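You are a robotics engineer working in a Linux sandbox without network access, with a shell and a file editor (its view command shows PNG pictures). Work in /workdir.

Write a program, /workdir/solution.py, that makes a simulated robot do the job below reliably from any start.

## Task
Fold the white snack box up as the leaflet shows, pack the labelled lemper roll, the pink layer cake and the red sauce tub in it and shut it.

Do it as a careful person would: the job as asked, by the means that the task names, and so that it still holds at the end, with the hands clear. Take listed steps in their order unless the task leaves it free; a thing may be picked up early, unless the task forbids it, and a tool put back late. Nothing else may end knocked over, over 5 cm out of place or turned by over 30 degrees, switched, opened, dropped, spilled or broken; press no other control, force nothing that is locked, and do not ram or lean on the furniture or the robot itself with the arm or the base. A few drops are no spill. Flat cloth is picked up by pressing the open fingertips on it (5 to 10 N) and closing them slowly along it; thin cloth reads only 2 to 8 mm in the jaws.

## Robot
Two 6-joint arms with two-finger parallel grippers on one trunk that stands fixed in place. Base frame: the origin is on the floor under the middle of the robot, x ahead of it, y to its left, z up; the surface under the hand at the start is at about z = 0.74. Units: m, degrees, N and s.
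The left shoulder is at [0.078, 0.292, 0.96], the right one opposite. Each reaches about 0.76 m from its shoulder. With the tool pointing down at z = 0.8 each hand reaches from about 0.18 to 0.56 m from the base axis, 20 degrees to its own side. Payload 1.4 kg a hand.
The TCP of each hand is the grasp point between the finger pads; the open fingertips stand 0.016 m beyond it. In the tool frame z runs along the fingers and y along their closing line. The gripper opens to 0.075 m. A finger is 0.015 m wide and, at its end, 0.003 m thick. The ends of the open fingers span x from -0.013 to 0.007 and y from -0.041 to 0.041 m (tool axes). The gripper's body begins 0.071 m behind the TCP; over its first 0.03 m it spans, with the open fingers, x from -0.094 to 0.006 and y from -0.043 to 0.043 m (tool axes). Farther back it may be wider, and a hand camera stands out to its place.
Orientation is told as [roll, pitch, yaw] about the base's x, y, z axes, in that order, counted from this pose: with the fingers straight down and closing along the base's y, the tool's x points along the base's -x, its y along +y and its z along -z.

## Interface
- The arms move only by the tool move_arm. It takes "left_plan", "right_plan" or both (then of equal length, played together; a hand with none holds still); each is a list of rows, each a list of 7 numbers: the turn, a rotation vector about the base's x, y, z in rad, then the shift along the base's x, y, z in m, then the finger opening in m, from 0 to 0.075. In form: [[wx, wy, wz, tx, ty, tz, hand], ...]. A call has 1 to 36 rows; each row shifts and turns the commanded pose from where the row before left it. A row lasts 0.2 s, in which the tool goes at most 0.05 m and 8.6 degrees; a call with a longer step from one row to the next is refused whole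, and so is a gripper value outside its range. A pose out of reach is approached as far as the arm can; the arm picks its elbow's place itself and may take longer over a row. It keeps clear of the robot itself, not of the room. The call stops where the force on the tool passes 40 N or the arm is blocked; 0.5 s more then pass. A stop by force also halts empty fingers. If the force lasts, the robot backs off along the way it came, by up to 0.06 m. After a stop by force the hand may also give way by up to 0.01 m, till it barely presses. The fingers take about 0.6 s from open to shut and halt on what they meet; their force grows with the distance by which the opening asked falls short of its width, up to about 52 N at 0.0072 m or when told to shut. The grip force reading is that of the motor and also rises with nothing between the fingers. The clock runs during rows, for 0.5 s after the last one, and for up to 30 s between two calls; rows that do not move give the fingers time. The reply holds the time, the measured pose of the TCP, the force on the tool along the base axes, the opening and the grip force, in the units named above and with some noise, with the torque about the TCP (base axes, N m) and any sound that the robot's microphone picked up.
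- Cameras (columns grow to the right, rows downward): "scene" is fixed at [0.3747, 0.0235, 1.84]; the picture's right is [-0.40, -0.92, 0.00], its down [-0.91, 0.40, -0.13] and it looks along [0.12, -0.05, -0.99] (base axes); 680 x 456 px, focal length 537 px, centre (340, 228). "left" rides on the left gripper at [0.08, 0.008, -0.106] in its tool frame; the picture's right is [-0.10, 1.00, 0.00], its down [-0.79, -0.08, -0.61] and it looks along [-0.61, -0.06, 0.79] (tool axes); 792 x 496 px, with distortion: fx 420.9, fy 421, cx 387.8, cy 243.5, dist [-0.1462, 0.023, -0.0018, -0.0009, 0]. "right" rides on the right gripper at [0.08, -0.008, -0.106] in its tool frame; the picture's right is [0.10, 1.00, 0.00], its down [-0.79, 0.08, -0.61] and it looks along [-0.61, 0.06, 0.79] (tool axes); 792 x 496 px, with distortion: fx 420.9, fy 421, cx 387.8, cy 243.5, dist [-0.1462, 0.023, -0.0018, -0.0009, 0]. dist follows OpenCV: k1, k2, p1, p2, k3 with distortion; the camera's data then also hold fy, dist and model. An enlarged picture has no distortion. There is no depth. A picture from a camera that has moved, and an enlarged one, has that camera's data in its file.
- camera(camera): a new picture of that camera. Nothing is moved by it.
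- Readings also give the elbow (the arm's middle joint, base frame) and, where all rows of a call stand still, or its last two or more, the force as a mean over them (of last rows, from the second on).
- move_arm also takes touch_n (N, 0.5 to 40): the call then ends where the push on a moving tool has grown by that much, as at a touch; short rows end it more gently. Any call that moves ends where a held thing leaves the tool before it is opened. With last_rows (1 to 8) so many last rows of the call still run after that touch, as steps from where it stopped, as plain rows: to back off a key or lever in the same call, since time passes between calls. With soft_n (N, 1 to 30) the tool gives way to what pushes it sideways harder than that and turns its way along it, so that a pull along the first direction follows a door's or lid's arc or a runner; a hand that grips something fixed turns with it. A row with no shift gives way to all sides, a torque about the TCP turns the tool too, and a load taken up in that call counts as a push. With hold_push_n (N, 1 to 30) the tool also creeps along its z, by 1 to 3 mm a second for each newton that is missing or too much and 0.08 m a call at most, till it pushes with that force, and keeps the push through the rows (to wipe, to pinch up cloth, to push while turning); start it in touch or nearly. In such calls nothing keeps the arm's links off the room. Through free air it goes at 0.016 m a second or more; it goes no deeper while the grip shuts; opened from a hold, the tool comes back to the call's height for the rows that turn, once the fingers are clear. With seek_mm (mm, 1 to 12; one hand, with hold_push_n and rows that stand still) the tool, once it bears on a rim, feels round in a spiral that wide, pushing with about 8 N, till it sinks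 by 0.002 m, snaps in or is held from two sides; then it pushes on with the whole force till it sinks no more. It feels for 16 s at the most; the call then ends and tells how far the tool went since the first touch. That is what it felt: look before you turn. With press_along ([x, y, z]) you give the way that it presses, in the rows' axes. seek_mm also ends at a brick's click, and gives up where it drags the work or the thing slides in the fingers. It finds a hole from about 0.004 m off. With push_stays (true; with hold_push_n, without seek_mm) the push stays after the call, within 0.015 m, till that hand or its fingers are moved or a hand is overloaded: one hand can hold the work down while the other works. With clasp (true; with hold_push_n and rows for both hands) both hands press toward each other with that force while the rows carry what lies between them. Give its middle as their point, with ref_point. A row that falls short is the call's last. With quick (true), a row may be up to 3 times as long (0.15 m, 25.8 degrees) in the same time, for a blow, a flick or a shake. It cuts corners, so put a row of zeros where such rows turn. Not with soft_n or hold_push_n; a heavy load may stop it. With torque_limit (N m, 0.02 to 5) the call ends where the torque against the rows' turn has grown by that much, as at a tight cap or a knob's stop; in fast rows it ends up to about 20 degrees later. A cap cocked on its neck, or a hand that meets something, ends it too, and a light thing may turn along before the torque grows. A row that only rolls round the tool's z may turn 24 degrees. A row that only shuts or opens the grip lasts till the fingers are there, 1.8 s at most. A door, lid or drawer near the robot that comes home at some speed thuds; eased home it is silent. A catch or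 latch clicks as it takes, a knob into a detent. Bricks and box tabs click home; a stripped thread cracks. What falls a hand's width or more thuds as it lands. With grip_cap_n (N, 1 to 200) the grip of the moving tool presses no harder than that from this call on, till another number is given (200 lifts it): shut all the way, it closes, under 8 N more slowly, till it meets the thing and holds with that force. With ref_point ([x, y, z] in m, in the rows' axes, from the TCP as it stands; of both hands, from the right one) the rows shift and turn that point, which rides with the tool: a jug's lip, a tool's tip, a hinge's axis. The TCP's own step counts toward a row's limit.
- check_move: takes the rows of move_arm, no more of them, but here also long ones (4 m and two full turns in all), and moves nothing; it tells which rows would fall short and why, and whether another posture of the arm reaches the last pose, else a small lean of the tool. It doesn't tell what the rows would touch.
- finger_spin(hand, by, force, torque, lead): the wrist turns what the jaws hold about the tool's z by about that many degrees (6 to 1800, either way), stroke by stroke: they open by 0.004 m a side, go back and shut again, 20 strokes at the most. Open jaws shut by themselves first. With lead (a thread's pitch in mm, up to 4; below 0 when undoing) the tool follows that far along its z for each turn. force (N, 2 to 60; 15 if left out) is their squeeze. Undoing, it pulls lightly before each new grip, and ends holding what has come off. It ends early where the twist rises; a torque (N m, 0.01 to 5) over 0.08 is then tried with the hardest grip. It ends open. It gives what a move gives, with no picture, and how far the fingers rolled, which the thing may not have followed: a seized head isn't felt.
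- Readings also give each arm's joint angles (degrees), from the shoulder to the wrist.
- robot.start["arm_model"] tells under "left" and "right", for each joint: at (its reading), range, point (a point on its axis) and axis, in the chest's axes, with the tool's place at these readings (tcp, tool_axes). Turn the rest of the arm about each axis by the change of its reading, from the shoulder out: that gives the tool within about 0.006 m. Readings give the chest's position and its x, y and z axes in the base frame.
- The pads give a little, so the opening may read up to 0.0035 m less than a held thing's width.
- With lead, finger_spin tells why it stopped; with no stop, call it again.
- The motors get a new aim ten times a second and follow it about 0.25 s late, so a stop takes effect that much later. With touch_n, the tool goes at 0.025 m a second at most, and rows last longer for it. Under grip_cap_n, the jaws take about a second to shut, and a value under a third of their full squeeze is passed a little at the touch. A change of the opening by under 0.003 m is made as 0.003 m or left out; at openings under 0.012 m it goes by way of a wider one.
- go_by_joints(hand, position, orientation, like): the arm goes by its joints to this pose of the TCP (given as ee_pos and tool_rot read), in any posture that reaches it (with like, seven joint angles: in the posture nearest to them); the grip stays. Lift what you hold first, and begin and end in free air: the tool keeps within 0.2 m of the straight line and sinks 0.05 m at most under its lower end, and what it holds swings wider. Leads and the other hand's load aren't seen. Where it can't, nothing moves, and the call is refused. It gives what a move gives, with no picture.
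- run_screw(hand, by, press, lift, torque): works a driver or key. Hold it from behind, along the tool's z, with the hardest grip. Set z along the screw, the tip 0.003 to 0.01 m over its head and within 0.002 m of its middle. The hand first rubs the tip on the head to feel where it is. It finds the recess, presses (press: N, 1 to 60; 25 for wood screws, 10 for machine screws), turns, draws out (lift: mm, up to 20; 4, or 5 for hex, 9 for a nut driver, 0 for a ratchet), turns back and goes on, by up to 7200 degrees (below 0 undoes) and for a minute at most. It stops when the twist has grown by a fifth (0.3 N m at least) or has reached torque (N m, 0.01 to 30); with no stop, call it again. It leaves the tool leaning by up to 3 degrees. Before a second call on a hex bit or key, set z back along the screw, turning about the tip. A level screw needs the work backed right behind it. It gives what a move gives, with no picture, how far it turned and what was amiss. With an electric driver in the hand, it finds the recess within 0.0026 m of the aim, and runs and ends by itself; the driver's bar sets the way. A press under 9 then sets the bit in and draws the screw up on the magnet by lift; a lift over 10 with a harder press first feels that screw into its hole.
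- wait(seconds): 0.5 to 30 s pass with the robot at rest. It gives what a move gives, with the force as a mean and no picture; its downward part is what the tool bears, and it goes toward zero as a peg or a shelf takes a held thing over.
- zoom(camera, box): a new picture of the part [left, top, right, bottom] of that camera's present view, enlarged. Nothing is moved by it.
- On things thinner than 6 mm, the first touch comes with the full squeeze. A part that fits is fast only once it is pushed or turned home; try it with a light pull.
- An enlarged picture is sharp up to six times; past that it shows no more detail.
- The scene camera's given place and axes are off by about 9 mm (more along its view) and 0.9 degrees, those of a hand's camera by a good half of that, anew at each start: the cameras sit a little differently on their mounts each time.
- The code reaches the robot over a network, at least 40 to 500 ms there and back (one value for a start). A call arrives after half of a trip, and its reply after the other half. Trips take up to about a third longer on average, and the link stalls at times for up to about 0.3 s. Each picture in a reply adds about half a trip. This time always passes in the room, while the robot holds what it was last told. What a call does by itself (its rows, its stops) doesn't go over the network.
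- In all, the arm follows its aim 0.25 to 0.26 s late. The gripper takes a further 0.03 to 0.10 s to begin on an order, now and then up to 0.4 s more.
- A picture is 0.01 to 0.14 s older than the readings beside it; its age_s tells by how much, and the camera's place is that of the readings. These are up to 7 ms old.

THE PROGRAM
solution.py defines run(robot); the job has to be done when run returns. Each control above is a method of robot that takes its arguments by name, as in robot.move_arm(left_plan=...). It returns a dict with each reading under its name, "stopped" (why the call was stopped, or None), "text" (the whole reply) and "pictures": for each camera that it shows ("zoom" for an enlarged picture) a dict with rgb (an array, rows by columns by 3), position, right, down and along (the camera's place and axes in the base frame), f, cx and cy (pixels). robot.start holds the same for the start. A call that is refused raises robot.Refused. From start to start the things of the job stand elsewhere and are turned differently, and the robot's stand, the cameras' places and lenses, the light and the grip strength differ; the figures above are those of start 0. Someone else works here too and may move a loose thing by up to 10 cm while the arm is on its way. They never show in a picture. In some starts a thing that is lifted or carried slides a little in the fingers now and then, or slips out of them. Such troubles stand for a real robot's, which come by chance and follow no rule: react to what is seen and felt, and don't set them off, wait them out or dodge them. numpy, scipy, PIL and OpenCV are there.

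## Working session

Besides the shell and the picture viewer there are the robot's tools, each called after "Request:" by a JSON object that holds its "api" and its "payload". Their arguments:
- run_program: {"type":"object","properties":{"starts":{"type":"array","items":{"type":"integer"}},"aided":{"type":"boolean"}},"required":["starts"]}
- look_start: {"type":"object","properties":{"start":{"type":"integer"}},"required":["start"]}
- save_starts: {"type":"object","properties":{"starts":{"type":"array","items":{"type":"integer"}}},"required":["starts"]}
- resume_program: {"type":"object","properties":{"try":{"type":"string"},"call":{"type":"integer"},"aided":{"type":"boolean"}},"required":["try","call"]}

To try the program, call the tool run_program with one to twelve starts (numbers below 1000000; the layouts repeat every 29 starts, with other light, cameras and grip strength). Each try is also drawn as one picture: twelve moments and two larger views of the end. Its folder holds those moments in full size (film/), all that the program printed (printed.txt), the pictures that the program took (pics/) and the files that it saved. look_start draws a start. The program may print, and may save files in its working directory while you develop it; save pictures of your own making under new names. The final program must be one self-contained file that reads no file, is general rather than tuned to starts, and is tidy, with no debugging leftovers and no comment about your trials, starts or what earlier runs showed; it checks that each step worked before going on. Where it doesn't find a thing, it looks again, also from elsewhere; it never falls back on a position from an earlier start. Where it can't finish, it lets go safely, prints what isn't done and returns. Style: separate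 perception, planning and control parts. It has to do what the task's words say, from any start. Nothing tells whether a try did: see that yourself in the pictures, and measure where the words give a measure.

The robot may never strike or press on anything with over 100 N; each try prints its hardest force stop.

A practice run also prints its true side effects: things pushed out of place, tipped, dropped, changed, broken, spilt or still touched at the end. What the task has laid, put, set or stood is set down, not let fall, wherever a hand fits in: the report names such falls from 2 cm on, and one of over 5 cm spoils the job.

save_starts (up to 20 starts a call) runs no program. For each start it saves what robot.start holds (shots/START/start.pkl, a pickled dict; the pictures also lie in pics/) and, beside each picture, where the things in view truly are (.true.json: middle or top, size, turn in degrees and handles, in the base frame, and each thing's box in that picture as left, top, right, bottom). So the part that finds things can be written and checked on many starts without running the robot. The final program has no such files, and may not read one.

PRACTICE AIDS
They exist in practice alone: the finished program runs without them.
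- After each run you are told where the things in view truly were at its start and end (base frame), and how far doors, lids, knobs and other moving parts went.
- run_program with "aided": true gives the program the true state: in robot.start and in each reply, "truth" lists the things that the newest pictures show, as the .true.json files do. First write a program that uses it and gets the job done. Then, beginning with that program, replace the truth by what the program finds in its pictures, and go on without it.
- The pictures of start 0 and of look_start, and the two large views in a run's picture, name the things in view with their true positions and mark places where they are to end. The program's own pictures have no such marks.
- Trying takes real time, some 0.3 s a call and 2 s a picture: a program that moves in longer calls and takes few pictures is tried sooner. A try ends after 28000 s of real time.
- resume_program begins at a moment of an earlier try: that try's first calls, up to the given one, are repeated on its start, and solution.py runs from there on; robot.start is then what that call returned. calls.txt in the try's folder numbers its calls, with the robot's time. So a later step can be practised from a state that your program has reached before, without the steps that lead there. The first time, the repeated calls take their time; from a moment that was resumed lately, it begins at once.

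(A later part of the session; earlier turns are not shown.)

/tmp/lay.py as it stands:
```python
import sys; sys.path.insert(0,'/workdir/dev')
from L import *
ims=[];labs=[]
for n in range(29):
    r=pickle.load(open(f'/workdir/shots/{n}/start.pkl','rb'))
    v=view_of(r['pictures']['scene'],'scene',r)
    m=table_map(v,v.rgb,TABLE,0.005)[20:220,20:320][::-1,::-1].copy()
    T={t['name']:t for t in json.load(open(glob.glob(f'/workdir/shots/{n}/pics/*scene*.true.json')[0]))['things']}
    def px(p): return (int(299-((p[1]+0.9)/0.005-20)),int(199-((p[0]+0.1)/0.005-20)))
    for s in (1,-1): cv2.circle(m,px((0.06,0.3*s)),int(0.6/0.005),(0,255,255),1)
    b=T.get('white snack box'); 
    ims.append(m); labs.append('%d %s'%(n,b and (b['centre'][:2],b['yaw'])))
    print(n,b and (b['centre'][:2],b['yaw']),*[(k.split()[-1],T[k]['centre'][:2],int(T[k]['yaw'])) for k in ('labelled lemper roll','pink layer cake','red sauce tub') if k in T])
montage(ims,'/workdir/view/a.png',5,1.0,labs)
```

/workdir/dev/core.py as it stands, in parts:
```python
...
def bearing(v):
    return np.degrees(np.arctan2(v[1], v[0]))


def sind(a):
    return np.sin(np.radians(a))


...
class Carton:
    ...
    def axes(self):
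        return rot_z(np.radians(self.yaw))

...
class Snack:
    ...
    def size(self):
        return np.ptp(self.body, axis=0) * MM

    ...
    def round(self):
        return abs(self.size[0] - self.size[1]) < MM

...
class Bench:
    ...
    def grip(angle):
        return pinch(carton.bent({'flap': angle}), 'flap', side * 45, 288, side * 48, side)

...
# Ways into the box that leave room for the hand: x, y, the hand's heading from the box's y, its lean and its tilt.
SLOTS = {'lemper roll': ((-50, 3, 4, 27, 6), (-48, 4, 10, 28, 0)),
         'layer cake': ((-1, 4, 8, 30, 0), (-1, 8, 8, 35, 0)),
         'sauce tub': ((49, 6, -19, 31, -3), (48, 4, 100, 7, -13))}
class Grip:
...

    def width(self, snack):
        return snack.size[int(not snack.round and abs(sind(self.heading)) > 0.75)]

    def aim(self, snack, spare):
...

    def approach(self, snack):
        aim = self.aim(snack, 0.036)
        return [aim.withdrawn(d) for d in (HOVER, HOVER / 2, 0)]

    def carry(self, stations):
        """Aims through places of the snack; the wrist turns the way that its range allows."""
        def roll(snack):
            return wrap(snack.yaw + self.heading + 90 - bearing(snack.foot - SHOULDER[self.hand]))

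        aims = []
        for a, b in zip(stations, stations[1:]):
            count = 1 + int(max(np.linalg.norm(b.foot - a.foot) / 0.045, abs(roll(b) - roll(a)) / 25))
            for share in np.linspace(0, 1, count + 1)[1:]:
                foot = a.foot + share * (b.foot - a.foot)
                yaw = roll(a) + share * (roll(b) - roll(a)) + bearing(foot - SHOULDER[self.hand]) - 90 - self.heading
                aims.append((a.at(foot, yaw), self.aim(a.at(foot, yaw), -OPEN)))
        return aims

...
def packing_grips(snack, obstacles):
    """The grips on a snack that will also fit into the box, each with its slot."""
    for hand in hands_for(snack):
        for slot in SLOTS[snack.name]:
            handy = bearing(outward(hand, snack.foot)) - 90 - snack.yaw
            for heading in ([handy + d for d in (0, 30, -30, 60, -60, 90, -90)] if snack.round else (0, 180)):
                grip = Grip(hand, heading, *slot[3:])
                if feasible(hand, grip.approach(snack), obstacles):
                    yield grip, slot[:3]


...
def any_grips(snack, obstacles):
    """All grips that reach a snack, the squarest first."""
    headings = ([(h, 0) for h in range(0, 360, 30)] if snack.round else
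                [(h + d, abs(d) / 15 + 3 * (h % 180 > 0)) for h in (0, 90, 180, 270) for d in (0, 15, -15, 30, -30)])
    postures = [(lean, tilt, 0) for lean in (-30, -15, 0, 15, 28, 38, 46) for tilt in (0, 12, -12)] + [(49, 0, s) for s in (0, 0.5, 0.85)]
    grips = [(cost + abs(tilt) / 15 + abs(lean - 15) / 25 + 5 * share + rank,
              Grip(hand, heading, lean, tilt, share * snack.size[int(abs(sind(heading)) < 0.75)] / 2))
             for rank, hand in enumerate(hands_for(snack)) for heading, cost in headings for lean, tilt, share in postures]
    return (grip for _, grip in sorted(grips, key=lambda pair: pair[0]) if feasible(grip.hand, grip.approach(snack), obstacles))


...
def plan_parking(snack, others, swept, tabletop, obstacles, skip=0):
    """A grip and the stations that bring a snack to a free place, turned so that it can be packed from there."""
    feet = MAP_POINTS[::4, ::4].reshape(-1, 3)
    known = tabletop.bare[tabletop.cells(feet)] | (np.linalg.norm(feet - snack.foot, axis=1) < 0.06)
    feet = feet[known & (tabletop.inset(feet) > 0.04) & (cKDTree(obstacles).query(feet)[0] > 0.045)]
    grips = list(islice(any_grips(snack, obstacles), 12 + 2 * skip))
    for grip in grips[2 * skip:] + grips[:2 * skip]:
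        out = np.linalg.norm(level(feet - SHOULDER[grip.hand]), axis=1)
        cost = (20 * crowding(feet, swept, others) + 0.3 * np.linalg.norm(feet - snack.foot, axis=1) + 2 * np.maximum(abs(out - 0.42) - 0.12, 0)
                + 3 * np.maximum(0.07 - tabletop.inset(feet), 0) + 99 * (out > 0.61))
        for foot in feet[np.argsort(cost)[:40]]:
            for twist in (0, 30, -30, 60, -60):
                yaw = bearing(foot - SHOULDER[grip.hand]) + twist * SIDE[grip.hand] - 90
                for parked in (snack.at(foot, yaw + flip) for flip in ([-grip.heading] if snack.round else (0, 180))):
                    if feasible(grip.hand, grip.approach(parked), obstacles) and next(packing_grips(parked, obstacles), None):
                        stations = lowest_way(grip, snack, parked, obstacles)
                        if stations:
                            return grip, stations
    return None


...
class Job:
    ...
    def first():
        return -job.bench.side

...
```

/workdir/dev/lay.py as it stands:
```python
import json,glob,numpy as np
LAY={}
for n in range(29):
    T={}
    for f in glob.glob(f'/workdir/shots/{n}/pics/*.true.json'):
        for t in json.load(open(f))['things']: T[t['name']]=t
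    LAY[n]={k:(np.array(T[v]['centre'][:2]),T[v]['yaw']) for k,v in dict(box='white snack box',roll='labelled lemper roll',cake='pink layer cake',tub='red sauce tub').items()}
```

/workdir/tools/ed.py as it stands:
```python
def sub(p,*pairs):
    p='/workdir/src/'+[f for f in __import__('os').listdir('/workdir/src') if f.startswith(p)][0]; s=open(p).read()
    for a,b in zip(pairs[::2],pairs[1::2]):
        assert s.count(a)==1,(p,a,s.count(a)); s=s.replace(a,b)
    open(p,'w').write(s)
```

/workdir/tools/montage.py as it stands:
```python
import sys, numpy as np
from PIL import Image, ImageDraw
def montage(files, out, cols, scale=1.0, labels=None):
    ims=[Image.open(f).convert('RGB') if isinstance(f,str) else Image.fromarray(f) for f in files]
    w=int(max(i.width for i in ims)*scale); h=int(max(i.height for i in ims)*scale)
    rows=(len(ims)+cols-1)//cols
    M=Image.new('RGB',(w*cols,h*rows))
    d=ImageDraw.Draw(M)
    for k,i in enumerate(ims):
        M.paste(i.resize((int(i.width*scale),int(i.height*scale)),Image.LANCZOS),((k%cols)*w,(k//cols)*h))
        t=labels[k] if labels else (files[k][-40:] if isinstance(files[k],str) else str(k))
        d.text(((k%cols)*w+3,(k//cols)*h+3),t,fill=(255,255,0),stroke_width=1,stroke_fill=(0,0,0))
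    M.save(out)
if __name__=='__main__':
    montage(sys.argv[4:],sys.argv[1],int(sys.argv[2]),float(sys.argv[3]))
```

```bash
cd /workdir && cat src/c_vision.py | sed -n 330,520p; cat dev/L.py | head -60
```

```text
    def scan_outline(self, view, tints, hidden, crease, angles):
        """For each angle of a crease, how much more card than table the view shows within the carton's outline."""
        gain = (1.0 * tints['pale'] - tints['wood']) * ~hidden
        return np.array([gain[view.cover(self.carton().bent({crease: angle}).pieces())].sum() for angle in angles])

    def accept(self, fit):
        self.x, self.cov = fit.x, (fit.cov + fit.cov.T) / 2


def edge_strength(height, dark):
    return np.where(dark[:, None], np.clip((height - 0.08) / 0.25, 0, 1), np.clip((abs(height) - 0.025) / 0.08, 0, 1))


class Fit:
    """A state of the estimate with its covariance, and the share of the expected edges that it finds in a view."""

    def __init__(self, x, cov, pixels, found, weight):
        self.x, self.cov, self.pixels, self.found, self.weight = x, cov, pixels, found, weight
        self.score = found @ weight / weight.sum()


MAP_CORNER, MAP_CELL = vec(-0.1, -0.9), 0.004
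MAP_POINTS = np.moveaxis(np.mgrid[:275, :425, :1], 0, -1)[:, :, 0] * MAP_CELL + vec(*MAP_CORNER, TABLE)


def table_map(view, image):
    """The image as it lies on the table's level; rows run along x, columns along y."""
    pixels, depth = view.project(MAP_POINTS)
    return cv2.remap(image.astype(np.float32), pixels.astype(np.float32), None, cv2.INTER_LINEAR) * (depth > 0)


def round_kernel(radius):
    return cv2.getStructuringElement(cv2.MORPH_ELLIPSE, (2 * int(radius) + 1,) * 2)


def find_carton(view, hidden, guess, twists):
    """The carton, shifted and turned so that its outline best matches the pale area of a view, and how well it does."""
    rgb = cv2.GaussianBlur(view.rgb.astype(np.float32), (0, 0), 0.7)
    white = np.percentile(rgb.min(2), 92)
    pale = table_map(view, np.clip((rgb.min(2) / white - 0.58) / 0.1, -1, 1) * ~hidden).astype(np.float32)
    half, best = 82, (-np.inf, guess)
    for twist in twists:
        carton = Carton(guess.centre, guess.yaw + twist, guess.bends, guess.flat)
        shape = np.zeros((2 * half + 1,) * 2, np.uint8)
        for corners in carton.pieces():
            cells = (view.on_level(view.project(corners)[0], TABLE) - guess.centre)[:, 1::-1] / MAP_CELL + half
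            cv2.fillConvexPoly(shape, cv2.convexHull((cells * 16).round().astype(np.int32)), 1, shift=4)
        rim = cv2.dilate(shape, np.ones((7, 7), np.uint8)) - shape
        band = shape - cv2.erode(shape, np.ones((7, 7), np.uint8))
        template = (band / band.sum() + shape / shape.sum() - 2 * (rim / rim.sum())).astype(np.float32) / 4
        score = cv2.matchTemplate(pale, template, cv2.TM_CCORR)
        i, j = np.unravel_index(score.argmax(), score.shape)
        if score[i, j] > best[0]:
            best = (score[i, j], Carton(MAP_POINTS[i + half, j + half], carton.yaw, guess.bends, guess.flat))
    return best[::-1]


TINTS = {'pale': [(0.0, 0.0)], 'wood': [(0.29, -0.22)], 'pink': [(0.72, 0.25), (0.32, 0.15)], 'red': [(0.68, -0.17)],
         'green': [(-0.05, -0.4)], 'lilac': [(0.11, 0.11)]}


def card_colour(view, hidden, carton):
    pixels, depth = view.project(carton_points(carton))
    columns, rows = pixels[view.inside(pixels) & (depth > 0)].round().astype(int).T
    return np.median(view.rgb[rows, columns][~hidden[rows, columns]], 0) + 4


def tint_masks(view, white):
    """Sorts the pixels by their red and blue against their green, with the card's colour as white."""
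    rgb = (cv2.GaussianBlur(view.rgb.astype(np.float32), (0, 0), 0.8) + 4) / white
    ratios = np.log(rgb[..., ::2] / rgb[..., 1:2])
    nearest = np.argmin([np.min([((ratios - tint) ** 2).sum(2) for tint in shades], 0) for shades in TINTS.values()], 0)
    return {name: nearest == i for i, name in enumerate(TINTS)}


class Tabletop:
    """The table as far as it has been seen: its extent, its bare places and the large things on it."""

    def __init__(self):
        self.bare = self.covered = self.extent = np.zeros(MAP_POINTS.shape[:2], bool)
        self.fixtures = np.zeros((0, 3))

    def add(self, view, tints, hidden):
        near = np.linalg.norm(MAP_POINTS - view.place, axis=2) < (9 if view.camera == 'scene' else 0.55)
        wood = cv2.morphologyEx(tints['wood'].astype(np.uint8), cv2.MORPH_OPEN, round_kernel(2)) > 0
        self.bare = self.bare | (table_map(view, wood & ~hidden) > 0.5) & near
        self.covered = self.covered | (table_map(view, ~wood & ~hidden) > 0.5) & near

    def conclude(self, carton):
        blank = np.zeros(self.bare.shape, np.uint8)
        blank[self.cells(carton_points(carton))] = 1
        blank = cv2.dilate(blank, round_kernel(5))
        solid = cv2.morphologyEx(self.bare.astype(np.uint8), cv2.MORPH_OPEN, round_kernel(4)) > 0
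        labels = cv2.connectedComponents((cv2.dilate(solid.astype(np.uint8), round_kernel(8)) | blank))[1]
        table = (labels == labels[self.cells(carton.centre)]) & solid
        extent = cv2.fillConvexPoly(0 * blank, cv2.convexHull(cv2.findNonZero(table.astype(np.uint8))), 1)
        large = cv2.morphologyEx((self.covered & ~self.bare & (blank == 0)).astype(np.uint8), cv2.MORPH_OPEN, round_kernel(9))
        large &= cv2.erode(extent, round_kernel(4)) & (MAP_POINTS[..., 0] > 0.27)
        self.extent = cv2.distanceTransform(extent, cv2.DIST_L2, 5) * MAP_CELL
        self.fixtures = MAP_POINTS[::2, ::2][large[::2, ::2] > 0]

    @staticmethod
    def cells(points):
        cells = ((points[..., :2] - MAP_CORNER) / MAP_CELL).round().astype(int)
        return tuple(np.moveaxis(np.clip(cells, 0, np.array(MAP_POINTS.shape[:2]) - 1), -1, 0))

    def inset(self, points):
        """How far points lie inside the table's edge."""
        return self.extent[self.cells(points)]

    def overrun(self, carton, clearance=0.012):
        """How far the carton would have to come nearer to keep clear of what stands behind it."""
        points = carton_points(carton)[::3]
        behind = self.fixtures[self.fixtures[:, 0] > 0.55]
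        beside = abs(points[:, None, 1] - behind[:, 1]) < clearance
        return np.max((points[:, None, 0] + clearance - behind[:, 0])[beside], initial=0.0)

    def obstacles(self):
        """Points of the large things, taken to rise steeply from their feet."""
        return np.vstack([self.fixtures[::3] + vec(0.6, 0, 1) * h for h in (0, 0.03, 0.06, 0.1, 0.15, 0.2)])


def fit_snack(view, gains, snack):
    """Shifts and turns a snack till its face and its body cover the most gain; gives it and its mean gain.
    It may leave the table a little along the line of sight, for the camera's height is not known exactly."""
    def outlines_at(pose):
        return [view.project(snack.at(pose[:3], pose[3]).placed(part))[0] for part in (snack.body, snack.face)]

    def gain(pose):
        outlines = outlines_at(pose)
        corner = np.maximum(outlines[0].min(0).astype(int), 0)
        window = np.s_[corner[1]:max(int(outlines[0][:, 1].max()) + 2, 0), corner[0]:max(int(outlines[0][:, 0].max()) + 2, 0)]
        parts = np.zeros(gains[0][window].shape, np.uint8)
        if not parts.size:
            return -1.0
        for i, outline in enumerate(outlines):
            cv2.fillConvexPoly(parts, cv2.convexHull(((outline - corner) * 16).round().astype(np.int32)), i + 1, shift=4)
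        return sum(g[window][parts == i + 1].sum() for i, g in enumerate(gains)) / area - ((pose[2] - TABLE) / 0.018) ** 2

    steps = [vec(1, 0, 0, 0), vec(0, 1, 0, 0), vec(*unit(snack.foot - view.place), 0)] + [vec(0, 0, 0, 1500)] * (not snack.round)
    moves = [sign * step for step in steps for sign in (1, -1)]
    starts = [vec(*snack.foot, yaw) for yaw in ([0] if snack.round else range(0, 180, 45))]
    area = np.mean([cv2.contourArea(cv2.convexHull(outlines_at(pose)[0].astype(np.float32))) for pose in starts]) + 1
    results = []
    for pose in starts:
        best = gain(pose)
        for step in (0.012, 0.006, 0.003, 0.0015, 0.0007):
            for _ in range(8):
                score, trial = max(((gain(pose + move * step), pose + move * step) for move in moves), key=lambda pair: pair[0])
                if score <= best:
                    break
                best, pose = score, trial
        results.append((best, *pose))
    score, x, y, _, yaw = max(results)
    return snack.at((x, y, TABLE), yaw), score


def snack_seeds(view, own, snack, tabletop):
    """The places of the largest patches of a snack's colour that are not too large for it."""
    count, labels, _, centres = cv2.connectedComponentsWithStats(cv2.dilate(own.astype(np.uint8), round_kernel(4)))
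    seeds = []
    for i in range(1, count):
        foot = view.on_level(centres[i], TABLE + snack.size[2] / 2)[0] - Z * snack.size[2] / 2
        area = (own & (labels == i)).sum() * (np.linalg.norm(foot - view.place) / view.focal[0]) ** 2
        if tabletop.inset(foot) > 0 and 0.04 < area / snack.size[:2].prod() < 2.5:
            seeds.append((area, *foot))
    return [foot for _, *foot in sorted(seeds)[-4:]]


def find_snack(view, tints, hidden, card, snack, tabletop, in_place):
    """The snack where a view shows it, and how well it fits; `card` masks the carton, whose white is no label.
    Looked for only `in_place` and from above, it may have its colour washed out by a highlight."""
    own, pale = tints[snack.colour] & ~hidden, tints['pale'] & ~card | tints['lilac']
    if snack.face_colour == 'pale':
        faint = own | tints['red'] | tints['pale'] & card
        gains = [1.0 * own + 0.1 * pale - tints['wood'], 1.0 * pale + 0.5 * faint - 0.5 * tints['wood']]
    else:
        layers = own | tints['green'] | tints['red']
        shine = in_place * np.interp(unit(view.place - snack.foot)[2], (0.6, 0.9), (0.35, 1.2))
        gains = [1.1 * layers - 0.1 - 0.25 * tints['wood'], 1.5 * own + shine * pale - 0.5]
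        own = layers | pale & (shine > 0.5) if in_place else own
    gains, best = [g * ~hidden for g in gains], (None, 0.0)
    for foot in [snack.foot] if in_place else snack_seeds(view, own, snack, tabletop):
        found, score = fit_snack(view, gains, snack.at(foot, 0))
        inside = view.cover([found.placed(found.body)])
        if own[inside].sum() > inside.sum() * (0.06 if snack.colour == 'green' else 0.22) and score > best[1]:
            best = (found, score)
    return best
"""offline: everything in src plus helpers"""
import glob,json,pickle,sys,time,subprocess
from PIL import Image
subprocess.run([sys.executable,'/workdir/tools/build.py'])
from core import *
exec(open('/workdir/dev/fit0.py').read())
sys.path.insert(0,'/workdir/tools')
from montage import montage
np.set_printoptions(precision=3,suppress=True,linewidth=200)
def load_pic(f):
    p=json.load(open(f.replace('.png','.json'))); p['rgb']=np.array(Image.open(f).convert('RGB')); return p
def sketch(carton,aims,looks=((0,0,-1),(1,0,0),(0,1,0)),centre=None,scale=700,size=(440,400),extra=()):
    """orthographic views; looks are in the carton's frame"""
    ims=[]; c=carton.at(0,0,90) if centre is None else centre
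    shapes=[(np.column_stack([PANELS[n].hull,np.full(len(PANELS[n].hull),1.5)])*MM@R.T+t,(235,225,180)) for n,(R,t) in carton.frames().items()]
    for h,a in aims.items():
        if a.joints(h) is not None: shapes+=[(p,(120,160,255) if h=='left' else (255,140,120)) for p in robot_pieces(h,a.joints(h),a.opening)]
    shapes+=[(p,(100,220,100)) for p in extra]
    for d in looks:
        d=carton.axes@unit(d); r=carton.axes[:,0] if abs(d[2])>0.95 else unit(np.cross(d,Z)); dn=np.cross(d,r); im=np.full((size[1],size[0],3),255,np.uint8)
        for pts,col in sorted(shapes,key=lambda s:-(s[0].mean(0)@d)):
            hull=cv2.convexHull((np.column_stack([(pts-c)@r,(pts-c)@dn])*scale+np.array(size)/2).round().astype(np.int32))
            o=im.copy(); cv2.fillConvexPoly(o,hull,col); im=cv2.addWeighted(o,0.55,im,0.45,0); cv2.polylines(im,[hull],True,(40,40,40),1,cv2.LINE_AA)
        ims.append(im)
    return ims
def pcs(h,a,cmd=False):
    q=a.joints(h)
    if q is None: return None
    if cmd: q=q+a.torques(h,q)*(1/JOINT_STIFFNESS+JOINT_GIVE)
    return robot_pieces(h,q,a.opening)
def cgap(h,a,C,without=(),fingers=True):
    p=pcs(h,a)
    return -99 if p is None else gap(p if fingers else p[2:],carton_points(C,without))*1e3
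def tgap(h,a):
    p=pcs(h,a)
    return -99 if p is None else (np.vstack(p[2:])[:,2].min()-TABLE)*1e3
def agap(l,r,cmd=False):
    a,b=pcs('left',l,cmd),pcs('right',r,cmd)
    return -99 if a is None or b is None else gap(a,piece_points(b),0.12)*1e3
def xmin(h,a,cmd=True):
    p=pcs(h,a,cmd)
    if p is None: return -99
    P=np.vstack(p[:-2]); P=P[P[:,2]<1.03]
    return P[:,0].min()*1e3
def frame(C,head,lean,roll):
    """head: lean heading (deg, box frame); roll: heading (box frame) of the tool x axis"""
    d=lambda a:C.axes@vec(cosd(a),sind(a),0)
    z=pointing(d(head),lean); R=turn(np.cross(-Z,z)/max(np.linalg.norm(np.cross(-Z,z)),1e-9),lean)
    return tool_frame(z,x=R@d(roll))
def search_hold(h,C,pt,force,cartons,others,opening=0.0,leans=(0,12,24,36),without=('base',),top=6,heads=range(0,360,30),rolls=range(0,360,30)):
    P=np.vstack([carton_points(c,without) for c in cartons]); O=np.vstack([piece_points(pcs(OTHER[h],a)) for a in others]) if others else np.zeros((0,3)); out=[]
    for lean in leans:
        for head in (heads if lean else [0]):
            for roll in rolls:
                a=Aim(C.at(*pt),frame(C,head,lean,roll),opening,force=force)
                m=reach_margin(h,[a,a.withdrawn(0.04)])
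                if m<4: continue
                p=pcs(h,a); g=gap(p,P)*1e3; o=gap(p,O,0.08)*1e3; t=tgap(h,a); xm=xmin(h,a)
                out.append((min(m/12,g/15,o/50,t/20,(xm-175)/25),head,lean,roll,round(m),round(g),round(o),round(t),round(xm)))
    out.sort(key=lambda r:(-min(r[0],1),r[2],-r[0]))
```

```bash
cd /workdir && for d in runs/102_start66 runs/102_start153 runs/102_start95; do echo $d; grep -h "^>\|^z" $d/log.txt | cut -c1-140 | awk '/^z/{printf "%s; ",$0; next}{print}'; done; grep -h "entered" runs/09[345]_*/log.txt | cut -c1-150 | awk '{print $3,$0}' | cut -d' ' -f1 | tr '\n' ' '; grep -h -B3 "did not go between\|lid 54 l(-[12][0-9],-[678],13" runs/09[345]_*/log.txt | cut -c1-150
```

```text
runs/102_start66
z 0 0 17 4 1; z 25 0 18 6 1; z 41 1 2 8 1; z 50 0 19 8 1; z 75 0 18 11 1; z 100 0 0 19 0; z 125 0 0 23 0; > layer cake
> o 998b799989ba99997899999999999999998878868888888888988788788888889a8778888878677888769886666686666668666868866666666666666666688688
> g 2223322222222212322222122222212221122113122212122222221211222212322221112232222212132220000000000000000000000000000000000000000000
> o ..................................................................................................................................
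> g 2122322222212122432112112221122221122123112112122221321221222112221221112212221112132220000000000000000000000000000000000000000000
z 0 1 5 3 0; z 25 0 21 -5 1; z 48 1 11 -9 0; z 50 0 20 -8 0; z 55 1 0 -9 0; z 75 0 17 -15 2; z 86 1 0 -15 0; z 100 0 20 -16 0; z 125 0 19 -17 1; > lemper roll
> o 8666666667668767668788878676687666786888987878968879989988688766899876978997768767887886699787899986876888876668786687886868887878
> g 1112101112012122211221222221101011221223333132312233112213231221234132132231211223123221133323232232212212022111111122222313232433
> o .......................................................8..........................................................................
> g 1121111123112311133123223132222111322333323113312343203113333321333332223233213112323113222323322223243333231333123343323222423333
runs/102_start153
z 0 0 16 4 1; z 8 1 0 4 0; z 25 0 0 10 0; z 50 0 0 14 0; z 75 0 0 14 0; z 100 0 0 14 0; z 125 0 0 14 0; > layer cake
> o 787b788896666666666666666666666666666666666666666666666666666666666666666666666666666666666666666666666666666666666666666666666666
> g 2223222220000000000000010000000000000000000000000000000000000000000000000000000000000000000000000000000000000000000000000000000000
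> o ........7.........................................................................................................................
> g 2222322200000000000000000000000000000000000000000000000000000000000000000000000000000000000000000000000000000000000000000000000000
z 0 0 18 4 0; z 25 0 21 -6 0; z 50 0 19 -15 2; z 75 0 19 -17 2; z 100 0 19 -16 1; z 124 1 0 -21 0; z 125 1 0 -17 0; > lemper roll
> o 76678786768a78688688586666668a866666877888766666684466786876886778684776788667887a7877666776778a68668668668668787668a8888678888766
> g 2222111241233323312071212221131121212221221121112123122221323232231323321121233223201211111222332311222231111213321133232331221011
> o ....................8.............................88................8.............................................................
> g 2222123122333312122143111113132221122421313111113311103211313344321232223133333333311111113123331332221233323133322123222222002311
runs/102_start95
z 0 0 17 5 1; z 5 1 0 4 0; z 25 0 0 12 0; z 50 0 0 12 0; z 75 0 0 12 0; z 100 0 0 12 0; z 125 0 0 12 0; > layer cake
> o aa55686666665666666666655555555566665666666666666666666666666666666665666666666666666666666666666666666666666666666666666666566666
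> g 2234320000000010000000000000000000000000000000000000000000000000000000000000000000000000000000000000000000000000000000000000000000
> o .....5............................................................................................................................
> g 2244200000000000000000000000000000000000000000000000000000000000000000000000000000000000000000000000000000000000000000000000000000
z 0 0 21 4 0; z 25 0 19 -7 0; z 28 1 5 -6 1; z 37 1 18 -13 0; z 50 0 16 -17 9; z 75 0 15 -21 14; z 100 0 20 -21 4; z 107 1 16 -21 0; z 116 1 19 -18 1; z 125 0 19 -13 3; > lemper roll
> o 6655555555556555a68766565666656555665656665665555658666566565666665565867866656666565556556686566676556666665566566565656665656568
> g 2333333343333333223322112131221122223322333231112112221133224233220012213221212321111112210323222331111223321101223122221430022233
> o ..................................................................................................................................
> g 2343334343432334332313101131111121342223322231221213333333324233221123223222222212111221112322222341212322222222133231323331012233
[92l 0.59 w42]#329 looked l(-45,20,233)F(2,1,-1)o68 r(89,-11,49)F(1,2,-11)o9 box d(-8,16,1) | 
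      est/true w- 98/19
#330 astride l(-38,41,146)F(1,-1,-3)o42 r(89,-11,49)F(1,1,-10)o9 box d(-8,16,1) | lid=0.6 flap=46.4
#333 lid 54 l(-22,-6,132)F(2,1,-8)o38 box d(23,-4,9) | lid=19.8 flap=43.3 o+=89.6? r+=87.2?
--
      est/true w- 111/22
#320 astride l(-37,48,144)F(0,-2,-1)o42 r(93,-4,52)F(1,2,-12)o9 box d(-12,10,-0) | lid=0.6 flap=44.5
  NOTE 321 stopped in row 7 (left hand): the held thing left the tool; the commanded pose is now the measured one
#325 lid 54 l(-17,-8,133)F(2,1,-8)o37 box d(25,-16,11) | lid=20.1 flap=41.4 r+=89.3?
--
      est/true w+ 125/24
#350 astride l(-38,37,138)F(0,-2,-1)o46 r(94,5,52)F(0,0,-10)o9 box d(7,1,-1) | lid=-1.0 flap=55.3
  NOTE 353 stopped in row 5 (left hand): the held thing left the tool; the commanded pose is now the measured one
#354 lid 54 l(-16,-7,134)F(2,1,-8)o37 box d(42,-14,6) | back=91.2 lid=19.4 flap=42.3 o+=89.6? r+=88.7?
```

```bash
cd /workdir && cat > /tmp/cent.py <<'E'
import re,glob,sys,numpy as np
out=[]
for f in sorted(sum((glob.glob('/workdir/runs/%s_*/log.txt'%r) for r in sys.argv[1:]),[])):
    pos={}
    for l in open(f):
        l=re.sub(r'\[\d+[slr] [^\]]*\]','',l)
        for m in re.finditer(r'(\w+) at \[\s*(-?\d+)\s+(-?\d+)\] err\((-?\d+),(-?\d+),(-?\d+)\)',l):
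            p=np.array([int(m[2]),int(m[3])])
            if ' gripped' in l and m[1] in pos: out.append((m[1],float(np.linalg.norm(p-pos[m[1]])),f[14:28],l.split('open')[-1].strip()))
            pos[m[1]]=p
for n in ('roll','cake','tub'):
    v=np.array([o[1] for o in out if o[0]==n]); print(n,len(v),np.sort(v).round().astype(int))
print([o[3] for o in out if o[0]=='tub'][:10])
E
python3 /tmp/cent.py 093 094 095 096; grep -h "seen\|gripped\|set down" runs/096_start0/log.txt | cut -c1-170
```

```text
roll 62 [0 0 0 0 0 0 0 0 0 0 0 0 0 0 0 0 1 1 1 1 1 1 1 1 1 1 1 1 1 1 1 1 1 1 1 1 1
 1 1 1 1 1 1 1 1 1 1 2 2 2 2 2 2 2 2 2 2 2 3 3 3 3]
cake 65 [ 0  0  0  0  0  0  0  0  0  0  0  0  0  0  0  0  0  0  0  0  1  1  1  1
  1  1  1  1  1  1  1  1  1  1  1  1  1  1  1  1  1  1  1  1  1  1  1  1
  1  2  2  2  2  2  2  2  2  2  3  3  4  4  6  7 17]
tub 34 [0 0 0 0 0 0 0 0 1 1 1 1 1 1 1 1 1 1 1 1 1 1 1 1 1 1 2 2 2 2 2 2 3 4]
['[75.0, 45.1]', '[75.0, 45.8]', '[75.0, 45.8]', '[75.1, 45.8]', '[74.9, 45.8]', '[74.5, 45.0]', '[75.0, 45.6]', '[75.0, 45.8]', '[74.6, 45.8]', '[74.9, 45.8]']
#30 seen 0.79 open [68.0, 75.0]
#32 seen 0.75 cake at [568 293] err(-0,5,0) z0 tilt0 open [68.0, 75.0]
#34 gripped cake at [569 295] err(2,3,1) z0 tilt0 open [27.6, 75.0]
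#36 set down cake at [572 327] err(-1,-29,-21) z0 tilt0 open [24.4, 75.0]
#44 seen 0.84 open [75.0, 75.0]
#46 seen 0.79  tub at [ 408 -314] err(11,4,0) z0 tilt0 open [75.0, 75.0]
#48 gripped  tub at [ 409 -314] err(10,5,0) z0 tilt0 open [75.0, 45.8]
#50 set down  tub at [ 352 -356] err(67,47,0) z0 tilt0 open [75.0, 45.8]
#200 seen 0.82 open [75.0, 75.0]
#202 seen 0.79 roll at [337 284] err(4,4,2) z0 tilt0 open [75.0, 75.0]
#204 gripped roll at [337 284] err(5,3,1) z1 tilt3 open [33.1, 75.0]
[58s 0.70 w226][59s 0.75 w198]#210 set down roll at [435  46] err(-93,241,-58) z4 tilt6 open [33.0, 75.0]
#218 seen 0.61 open [68.0, 75.0]
#220 seen 0.57 cake at [572 327] err(1,6,-1) z0 tilt0 open [68.0, 75.0]
#222 gripped cake at [572 327] err(2,6,1) z0 tilt0 open [25.7, 75.0]
[62s 0.71 w251][63s 0.79 w182]#228 set down cake at [438  -2] err(136,335,-6) z3 tilt0 open [25.7, 75.0]
#236 seen 0.88 open [74.7, 75.0]
#238 seen 0.87  tub at [ 352 -356] err(14,2,0) z0 tilt0 open [74.7, 75.0]
#240 gripped  tub at [ 353 -356] err(13,0,0) z0 tilt0 open [74.7, 45.8]
[66s 0.72 w253][67s 0.78 w186]#246 set down  tub at [438 -51] err(-72,-305,0) z3 tilt0 open [74.7, 45.8]
```

```bash
cd /workdir && rm -rf /tmp/src102 && cp -r src /tmp/src102 && (python3 tools/plans.py > /tmp/plans_old.txt 2>&1); cat /tmp/plans_old.txt | cut -c1-210; cat tools/ed.py
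```

```text
0 side 1 back 0 | 1:l h0 l15 t0 z12 crowd0 | 2:r h120 l15 t0 z12 crowd0 | slide 4/4 | pack l27 l30 r31 1/1/0s
1 side -1 back 0 | 0:l h180 l15 t0 z12 crowd0 | 1:l h0 l15 t0 z12 crowd0 | 2:r h30 l15 t0 z12 crowd0 | slide 7/9 3/3 | pack l27 l30 r31 1/1/0s
2 side 1 back 0 | 0:l h0 l28 t0 z12 crowd0 | slide 14/14 | pack l27 l30 r31 1/2/0s
3 side 1 back 0 | 0:l h0 l15 t0 z12 crowd0 | 1:r h195 l49 t0 z30 crowd0 | slide 13/13 3/3 | pack l27 r30 r31 2/2/0s
4 side 1 back 0 | 0:l h180 l15 t0 z12 crowd0 | 1:l h0 l28 t0 z12 crowd0 | slide 8/8 | pack l27 l30 r31 1/1/0s
5 side -1 back 0 | 0:l h0 l0 t-12 z45 crowd0 | 1:l h0 l0 t-12 z45 crowd0 | slide 10/10 | pack l27 l30 r31 1/1/0s
6 side -1 back 0 | 0:l h0 l15 t0 z12 crowd0 | 1:l h0 l15 t0 z12 crowd0 | slide 11/11 | pack l27 l30 r31 1/1/0s
7 side 1 back 0 | 0:l h180 l15 t0 z12 crowd0 | 1:l h0 l15 t12 z12 crowd0 | slide 14/14 | pack l27 l30 r31 1/1/0s
8 side -1 back 0 | 0:l h0 l15 t0 z12 crowd0 | 1:l h0 l15 t0 z30 crowd0 | slide 10/16 7/7 | pack l27 l30 r31 1/2/0s
9 side 1 back 0 | 0:l h180 l28 t0 z12 crowd0 | 1:l h0 l0 t0 z12 crowd0 | slide 16/16 | pack l27 l30 r31 1/2/0s
10 side 1 back 0 | 0:l h180 l0 t-12 z12 crowd0 | 1:l h180 l15 t0 z12 crowd0 | 2:r h120 l15 t0 z12 crowd0 | slide 7/11 5/5 | pack l27 l30 r31 2/2/0s
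11 side 1 back 0 | 0:l h180 l46 t0 z12 crowd0 | 1:l h0 l15 t0 z12 crowd0 | slide 13/16 4/4 | pack l27 l30 r31 1/2/0s
12 side -1 back 0 | 0:l h0 l15 t0 z12 crowd0 | 1:r h0 l28 t0 z30 crowd0 | slide 10/10 | pack l27 r30 r31 2/1/0s
13 side 1 back 5 | 0:l h0 l15 t-12 z12 crowd0 | 1:l h0 l15 t0 z12 crowd0 | slide 11/11 2/2 | pack l27 l30 r31 1/1/0s
14 side 1 back 0 | 0:l h0 l15 t0 z12 crowd0 | 1:l h0 l15 t0 z30 crowd0 | 2:r h0 l15 t0 z12 crowd0 | slide 8/8 | pack l28 l30 r31 2/1/0s
15 side -1 back 0 | 0:l h180 l15 t0 z12 crowd0 | 1:l h0 l15 t0 z12 crowd0 | slide 7/13 7/7 | pack l27 l30 r31 1/2/0s
16 side -1 back 0 | 0:l h0 l15 t0 z12 crowd0 | 1:l h180 l15 t0 z12 crowd0 | 2:r h0 l15 t0 z12 crowd0 | slide 7/7 | pack l27 l30 r31 1/1/0s
17 side 1 back 0 | 0:l h180 l46 t0 z12 crowd0 | 1:l h0 l15 t0 z12 crowd0 | slide 13/13 | pack l27 l30 r31 1/1/0s
18 side -1 back 0 | 0:l h0 l38 t0 z12 crowd0 | 1:l h0 l15 t0 z30 crowd0 | slide 7/13 7/7 | pack l27 l30 r31 1/2/0s
19 side 1 back 0 | 0:l h0 l15 t0 z12 crowd0 | 1:l h180 l15 t0 z12 crowd0 | 2:r h60 l15 t0 z12 crowd0 | slide 8/8 | pack l27 l30 r31 1/1/0s
20 side 1 back 0 | 0:l h180 l15 t0 z12 crowd0 | 1:l h180 l15 t0 z12 crowd0 | slide 13/13 | pack l27 l30 r31 1/2/0s
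21 side -1 back 0 | 0:l h0 l15 t0 z12 crowd0 | 1:l h0 l0 t0 z12 crowd0 | slide 8/14 7/7 | pack l27 l30 r31 1/2/0s
22 side -1 back 0 | 0:l h0 l0 t0 z12 crowd0 | 1:l h0 l15 t0 z12 crowd0 | slide 11/11 | pack l27 l30 r31 1/1/0s
23 side -1 back 0 | 0:l h180 l15 t0 z12 crowd0 | 1:l h0 l28 t0 z12 crowd0 | 2:r h0 l15 t0 z12 crowd0 | slide 8/16 9/9 | pack l27 l30 r31 1/3/0s
24 side -1 back 0 | 0:l h0 l15 t0 z12 crowd0 | 1:l h-30 l46 t-12 z12 crowd0 | slide 8/14 7/7 | pack l27 aside l30 r31 1/2/1s
25 side 1 back 0 | 0:l h0 l15 t0 z12 crowd0 | 1:l h180 l-15 t0 z12 crowd0 | 2:r h0 l15 t0 z12 crowd0 | slide 4/4 | pack l27 l30 r31 1/1/0s
26 side 1 back 0 | 0:l h180 l15 t0 z12 crowd0 | 1:l h180 l28 t0 z12 crowd0 | slide 13/15 3/3 | pack l27 l30 r31 1/2/0s
27 side 1 back 0 | 0:l h180 l15 t0 z12 crowd0 | 1:l h0 l15 t0 z12 crowd0 | slide 10/10 | pack l27 l30 r31 1/1/0s
28 side 1 back 0 | 0:l h0 l15 t0 z12 crowd0 | 1:l h180 l0 t0 z12 crowd0 | 2:r h0 l15 t0 z12 crowd0 | slide | pack l27 l30 r31 1/0/0s
def sub(p,*pairs):
    p='/workdir/src/'+[f for f in __import__('os').listdir('/workdir/src') if f.startswith(p)][0]; s=open(p).read()
    for a,b in zip(pairs[::2],pairs[1::2]):
        assert s.count(a)==1,(p,a,s.count(a)); s=s.replace(a,b)
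    open(p,'w').write(s)
```

```bash
cd /workdir && cat > /tmp/e1.py <<'E'
import sys; sys.path.insert(0,'/workdir/tools')
from ed import sub
sub('d',
"""SLOTS = {'lemper roll': ((-50, 3, 4, 27, 6), (-48, 4, 10, 28, 0)),
         'layer cake': ((-1, 4, 8, 30, 0), (-1, 8, 8, 35, 0)),""",
"""SLOTS = {'lemper roll': ((-24, 22, 4, 37, 0), (-24, 19, 4, 33, 0)),
         'layer cake': ((-24, -21, 0, 21, 0), (-24, -21, 0, 16, 0)),""",
"""    def width(self, snack):
        return snack.size[int(not snack.round and abs(sind(self.heading)) > 0.75)]
""",
"""    def by_ends(self, snack):
        return not snack.round and abs(sind(self.heading)) > 0.75

    def width(self, snack):
        return snack.size[int(self.by_ends(snack))]
""",
"""    def approach(self, snack):
""",
"""    def shut(self, snack):
        \"\"\"Soft food gives most along its length; taken by its ends, it is squeezed by a set amount at the most.\"\"\"
        return self.aim(snack, -0.005 if self.by_ends(snack) else -OPEN)

    def held(self, snack, aim):
        \"\"\"The snack as it lies in a hand that is at an aim.\"\"\"
        moved = snack.at(snack.foot, bearing(-aim.axes[:, 0]) - 90 - self.heading)
        return moved.at(moved.foot + aim.point - self.shut(moved).point, moved.yaw)

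    def approach(self, snack):
""",
"self.aim(a.at(foot, yaw), -OPEN)))","self.shut(a.at(foot, yaw))))",
"if snack.round else (0, 180)):\n                grip","if snack.round else (90, 270)):\n                grip",
'''    """All grips that reach a snack, the squarest first."""
    headings = ([(h, 0) for h in range(0, 360, 30)] if snack.round else
                [(h + d, abs(d) / 15 + 3 * (h % 180 > 0)) for h in (0, 90, 180, 270) for d in (0, 15, -15, 30, -30)])
''',
'''    """All grips that reach a snack: those by its ends and the squarest first."""
    headings = ([(h, 0) for h in range(0, 360, 30)] if snack.round else
                [(h + d, abs(d) / 8) for h in (90, 270) for d in (0, 12, -12)]
                + [(h + d, abs(d) / 15 + 6) for h in (0, 180) for d in (0, 15, -15, 30, -30)])
''',
"([-grip.heading] if snack.round else (0, 180))):","([-grip.heading] if snack.round else (90, 270))):",
)
E
python3 /tmp/e1.py && (python3 tools/plans.py > /tmp/plans_new.txt 2>&1); cat /tmp/plans_new.txt | cut -c1-210
```

```text
0 side 1 back 0 | 0:l h90 l0 t0 z12 crowd0 | 1:l h90 l15 t0 z12 crowd0 | 2:r h120 l15 t0 z12 crowd0 | slide 4/4 | pack l37 l21 r31 1/1/0s
1 side -1 back 0 | 0:l h270 l15 t0 z12 crowd0 | 1:l h270 l15 t0 z12 crowd0 | 2:r h30 l15 t0 z12 crowd0 | slide 7/9 3/3 | pack l33 l21 r31 1/1/0s
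2 side 1 back 0 | 0:l h90 l15 t-12 z12 crowd0 | slide 14/14 | pack l37 aside NONE r31 1/1/2s
3 side 1 back 0 | 0:l h90 l15 t0 z12 crowd0 | 1:l h90 l-30 t12 z12 crowd0 | slide 13/13 3/3 | pack l37 l21 r31 2/2/0s
4 side 1 back 0 | 0:l h90 l15 t0 z12 crowd0 | 1:l h78 l28 t-12 z12 crowd0 | slide 8/8 | pack l37 l21 r31 1/1/0s
5 side -1 back 0 | 0:l h90 l-30 t0 z45 crowd0 | 1:l h90 l-30 t0 z45 crowd0 | slide 10/10 | pack l37 l21 r31 2/1/0s
6 side -1 back 0 | 0:l h90 l15 t0 z12 crowd0 | 1:l h270 l15 t0 z12 crowd0 | slide 11/11 | pack l33 l21 r31 1/1/0s
7 side 1 back 0 | 0:l h90 l15 t0 z12 crowd0 | 1:l h90 l28 t0 z12 crowd0 | slide 14/14 | pack l37 l21 r31 8/2/0s
8 side -1 back 0 | 0:l h90 l15 t0 z12 crowd0 | 1:l h90 l15 t0 z30 crowd0 | slide 10/16 7/7 | pack l33 l21 r31 1/3/0s
9 side 1 back 0 | 0:l h90 l28 t0 z12 crowd0 | 1:l h270 l15 t0 z12 crowd0 | slide 16/16 | pack l37 aside NONE r31 1/2/2s
10 side 1 back 0 | 0:l h270 l-30 t0 z12 crowd0 | 1:l h90 l15 t0 z12 crowd0 | 2:r h120 l15 t0 z12 crowd0 | slide 7/11 5/5 | pack l37 l21 r31 1/2/0s
11 side 1 back 0 | 0:l h258 l46 t-12 z12 crowd0 | 1:l h90 l15 t0 z12 crowd0 | slide 13/16 4/4 | pack l37 aside NONE r31 1/2/2s
12 side -1 back 0 | 0:l h270 l15 t0 z12 crowd0 | 1:l h90 l28 t0 z12 crowd0 | slide 10/10 | pack l37 l21 r31 1/1/0s
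13 side 1 back 5 | 0:l h270 l28 t0 z12 crowd0 | 1:l h270 l15 t0 z12 crowd0 | slide 11/11 2/2 | pack l37 aside NONE r31 1/2/2s
14 side 1 back 0 | 0:l h90 l0 t0 z12 crowd0 | 1:l h270 l15 t0 z30 crowd0 | 2:r h0 l15 t0 z12 crowd0 | slide 8/8 | pack l37 l21 r31 1/1/0s
15 side -1 back 0 | 0:l h270 l15 t0 z12 crowd0 | 1:l h90 l15 t0 z12 crowd0 | slide 7/13 7/7 | pack l33 l21 r31 1/2/0s
16 side -1 back 0 | 0:l h90 l15 t0 z12 crowd0 | 1:l h270 l15 t0 z12 crowd0 | 2:r h0 l15 t0 z12 crowd0 | slide 7/7 | pack l37 l21 r31 1/1/0s
17 side 1 back 0 | 0:l h180 l46 t0 z12 crowd0 | 1:l h90 l15 t0 z12 crowd0 | slide 13/13 | pack l37 aside NONE r31 1/1/2s
18 side -1 back 0 | 0:l h78 l38 t-12 z12 crowd0 | 1:l h90 l15 t0 z30 crowd0 | slide 7/13 7/7 | pack l37 aside NONE r31 6/2/2s
19 side 1 back 0 | 0:l h270 l15 t0 z12 crowd0 | 1:l h270 l15 t0 z12 crowd0 | 2:r h60 l15 t0 z12 crowd0 | slide 8/8 | pack l37 l21 r31 1/1/0s
20 side 1 back 0 | 0:l h90 l15 t0 z12 crowd0 | 1:l h270 l15 t0 z12 crowd0 | slide 13/13 | pack l37 aside NONE r31 1/1/1s
21 side -1 back 0 | 0:l h270 l15 t0 z12 crowd0 | 1:l h270 l15 t0 z12 crowd0 | slide 8/14 7/7 | pack l37 aside NONE r31 1/2/2s
22 side -1 back 0 | 0:l h90 l15 t0 z12 crowd0 | 1:l h90 l15 t0 z12 crowd0 | slide 11/11 | pack l37 l21 r31 1/1/0s
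23 side -1 back 0 | 0:l h90 l15 t0 z12 crowd0 | 1:l h90 l28 t0 z12 crowd0 | 2:r h0 l15 t0 z12 crowd0 | slide 8/16 9/9 | pack l33 l21 r31 1/3/0s
24 side -1 back 0 | 0:l h270 l15 t0 z12 crowd0 | 1:l h270 l46 t12 z12 crowd0 | slide 8/14 7/7 | pack l37 l21 r31 1/2/0s
25 side 1 back 0 | 0:l h270 l15 t0 z12 crowd0 | 2:r h0 l15 t0 z12 crowd0 | slide 4/4 | pack l37 l21 r31 1/1/0s
26 side 1 back 0 | 0:l h90 l15 t0 z12 crowd0 | 1:l h90 l15 t12 z12 crowd0 | slide 13/15 3/3 | pack l37 l21 r31 1/2/0s
27 side 1 back 0 | 0:l h270 l15 t0 z12 crowd0 | 1:l h90 l15 t0 z12 crowd0 | slide 10/10 | pack l37 l21 r31 1/1/0s
28 side 1 back 0 | 0:l h90 l15 t0 z12 crowd0 | 1:l h90 l15 t0 z12 crowd0 | 2:r h0 l15 t0 z12 crowd0 | slide | pack l37 aside NONE r31 1/0/1s
```

```bash
cd /workdir && python3 tools/plans.py 2 9 2>&1 | cut -c1-200
```

```text
fix [ 0.716 -0.372  0.74 ] [0.956 0.116 0.74 ] 1581 []
  snack 1 [0.364 0.268 0.74 ] -6.009005957494537 [('l', 270, 16)]
     [-268.  -66.   24.] 44 219 31 60 40 ('back ear', -1) body
     [-268.  -66.   48.] 46 219 55 60 40 ('back ear', -1) body
     [-234.  -52.   48.] 50 233 46 60 40 ('back ear', -1) body
     [-199.  -39.   48.] 56 247 29 60 32 ('wing', -1) palm
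     [-165.  -25.   48.] 61 261 14 37 14 ('wing', -1) f
     [-165.  -25.   80.] 54 261 25 37 25 ('wing', -1) palm
     [-130.  -29.   80.] 53 257 17 13 9 flap f
     [-94. -33.  80.] 51 253 21 13 13 flap f
     [-59. -37.  80.] 48 249 18 13 10 flap f
     [-24. -41.  80.] 45 245 23 14 23 front f
     [-24. -29.  40.] 51 257 5 17 5 flap motor
     [-24. -21.   3.] 56 265 -1 24 -1 flap motor
   tip height 0.006522780941205286
2 side 1 back 0 | 0:l h90 l15 t-12 z12 crowd0 | slide 14/14 | pack l37 aside NONE r31 1/1/2s
fix [ 0.732 -0.516  0.74 ] [ 0.996 -0.02   0.74 ] 1727 []
  snack 1 [0.364 0.284 0.74 ] -3.0127875041833505 [('l', 270, 16)]
     [-284.  -66.   24.] 43 219 31 60 40 ('back ear', -1) body
     [-284.  -66.   48.] 45 219 55 60 40 ('back ear', -1) body
     [-244.  -52.   48.] 50 233 46 60 40 ('back ear', -1) body
     [-205.  -39.   48.] 56 247 30 60 31 ('wing', -1) palm
     [-165.  -25.   48.] 61 261 14 37 14 ('wing', -1) f
     [-165.  -25.   80.] 54 261 25 37 25 ('wing', -1) palm
     [-130.  -29.   80.] 53 257 17 13 9 flap f
     [-94. -33.  80.] 51 253 21 13 13 flap f
     [-59. -37.  80.] 48 249 18 13 10 flap f
     [-24. -41.  80.] 45 245 23 14 23 front f
     [-24. -29.  40.] 51 257 5 17 5 flap motor
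     [-24. -21.   3.] 56 265 -1 24 -1 flap motor
   tip height 0.006522780941205286
9 side 1 back 0 | 0:l h90 l28 t0 z12 crowd0 | 1:l h270 l15 t0 z12 crowd0 | slide 16/16 | pack l37 aside NONE r31 1/1/2s
```

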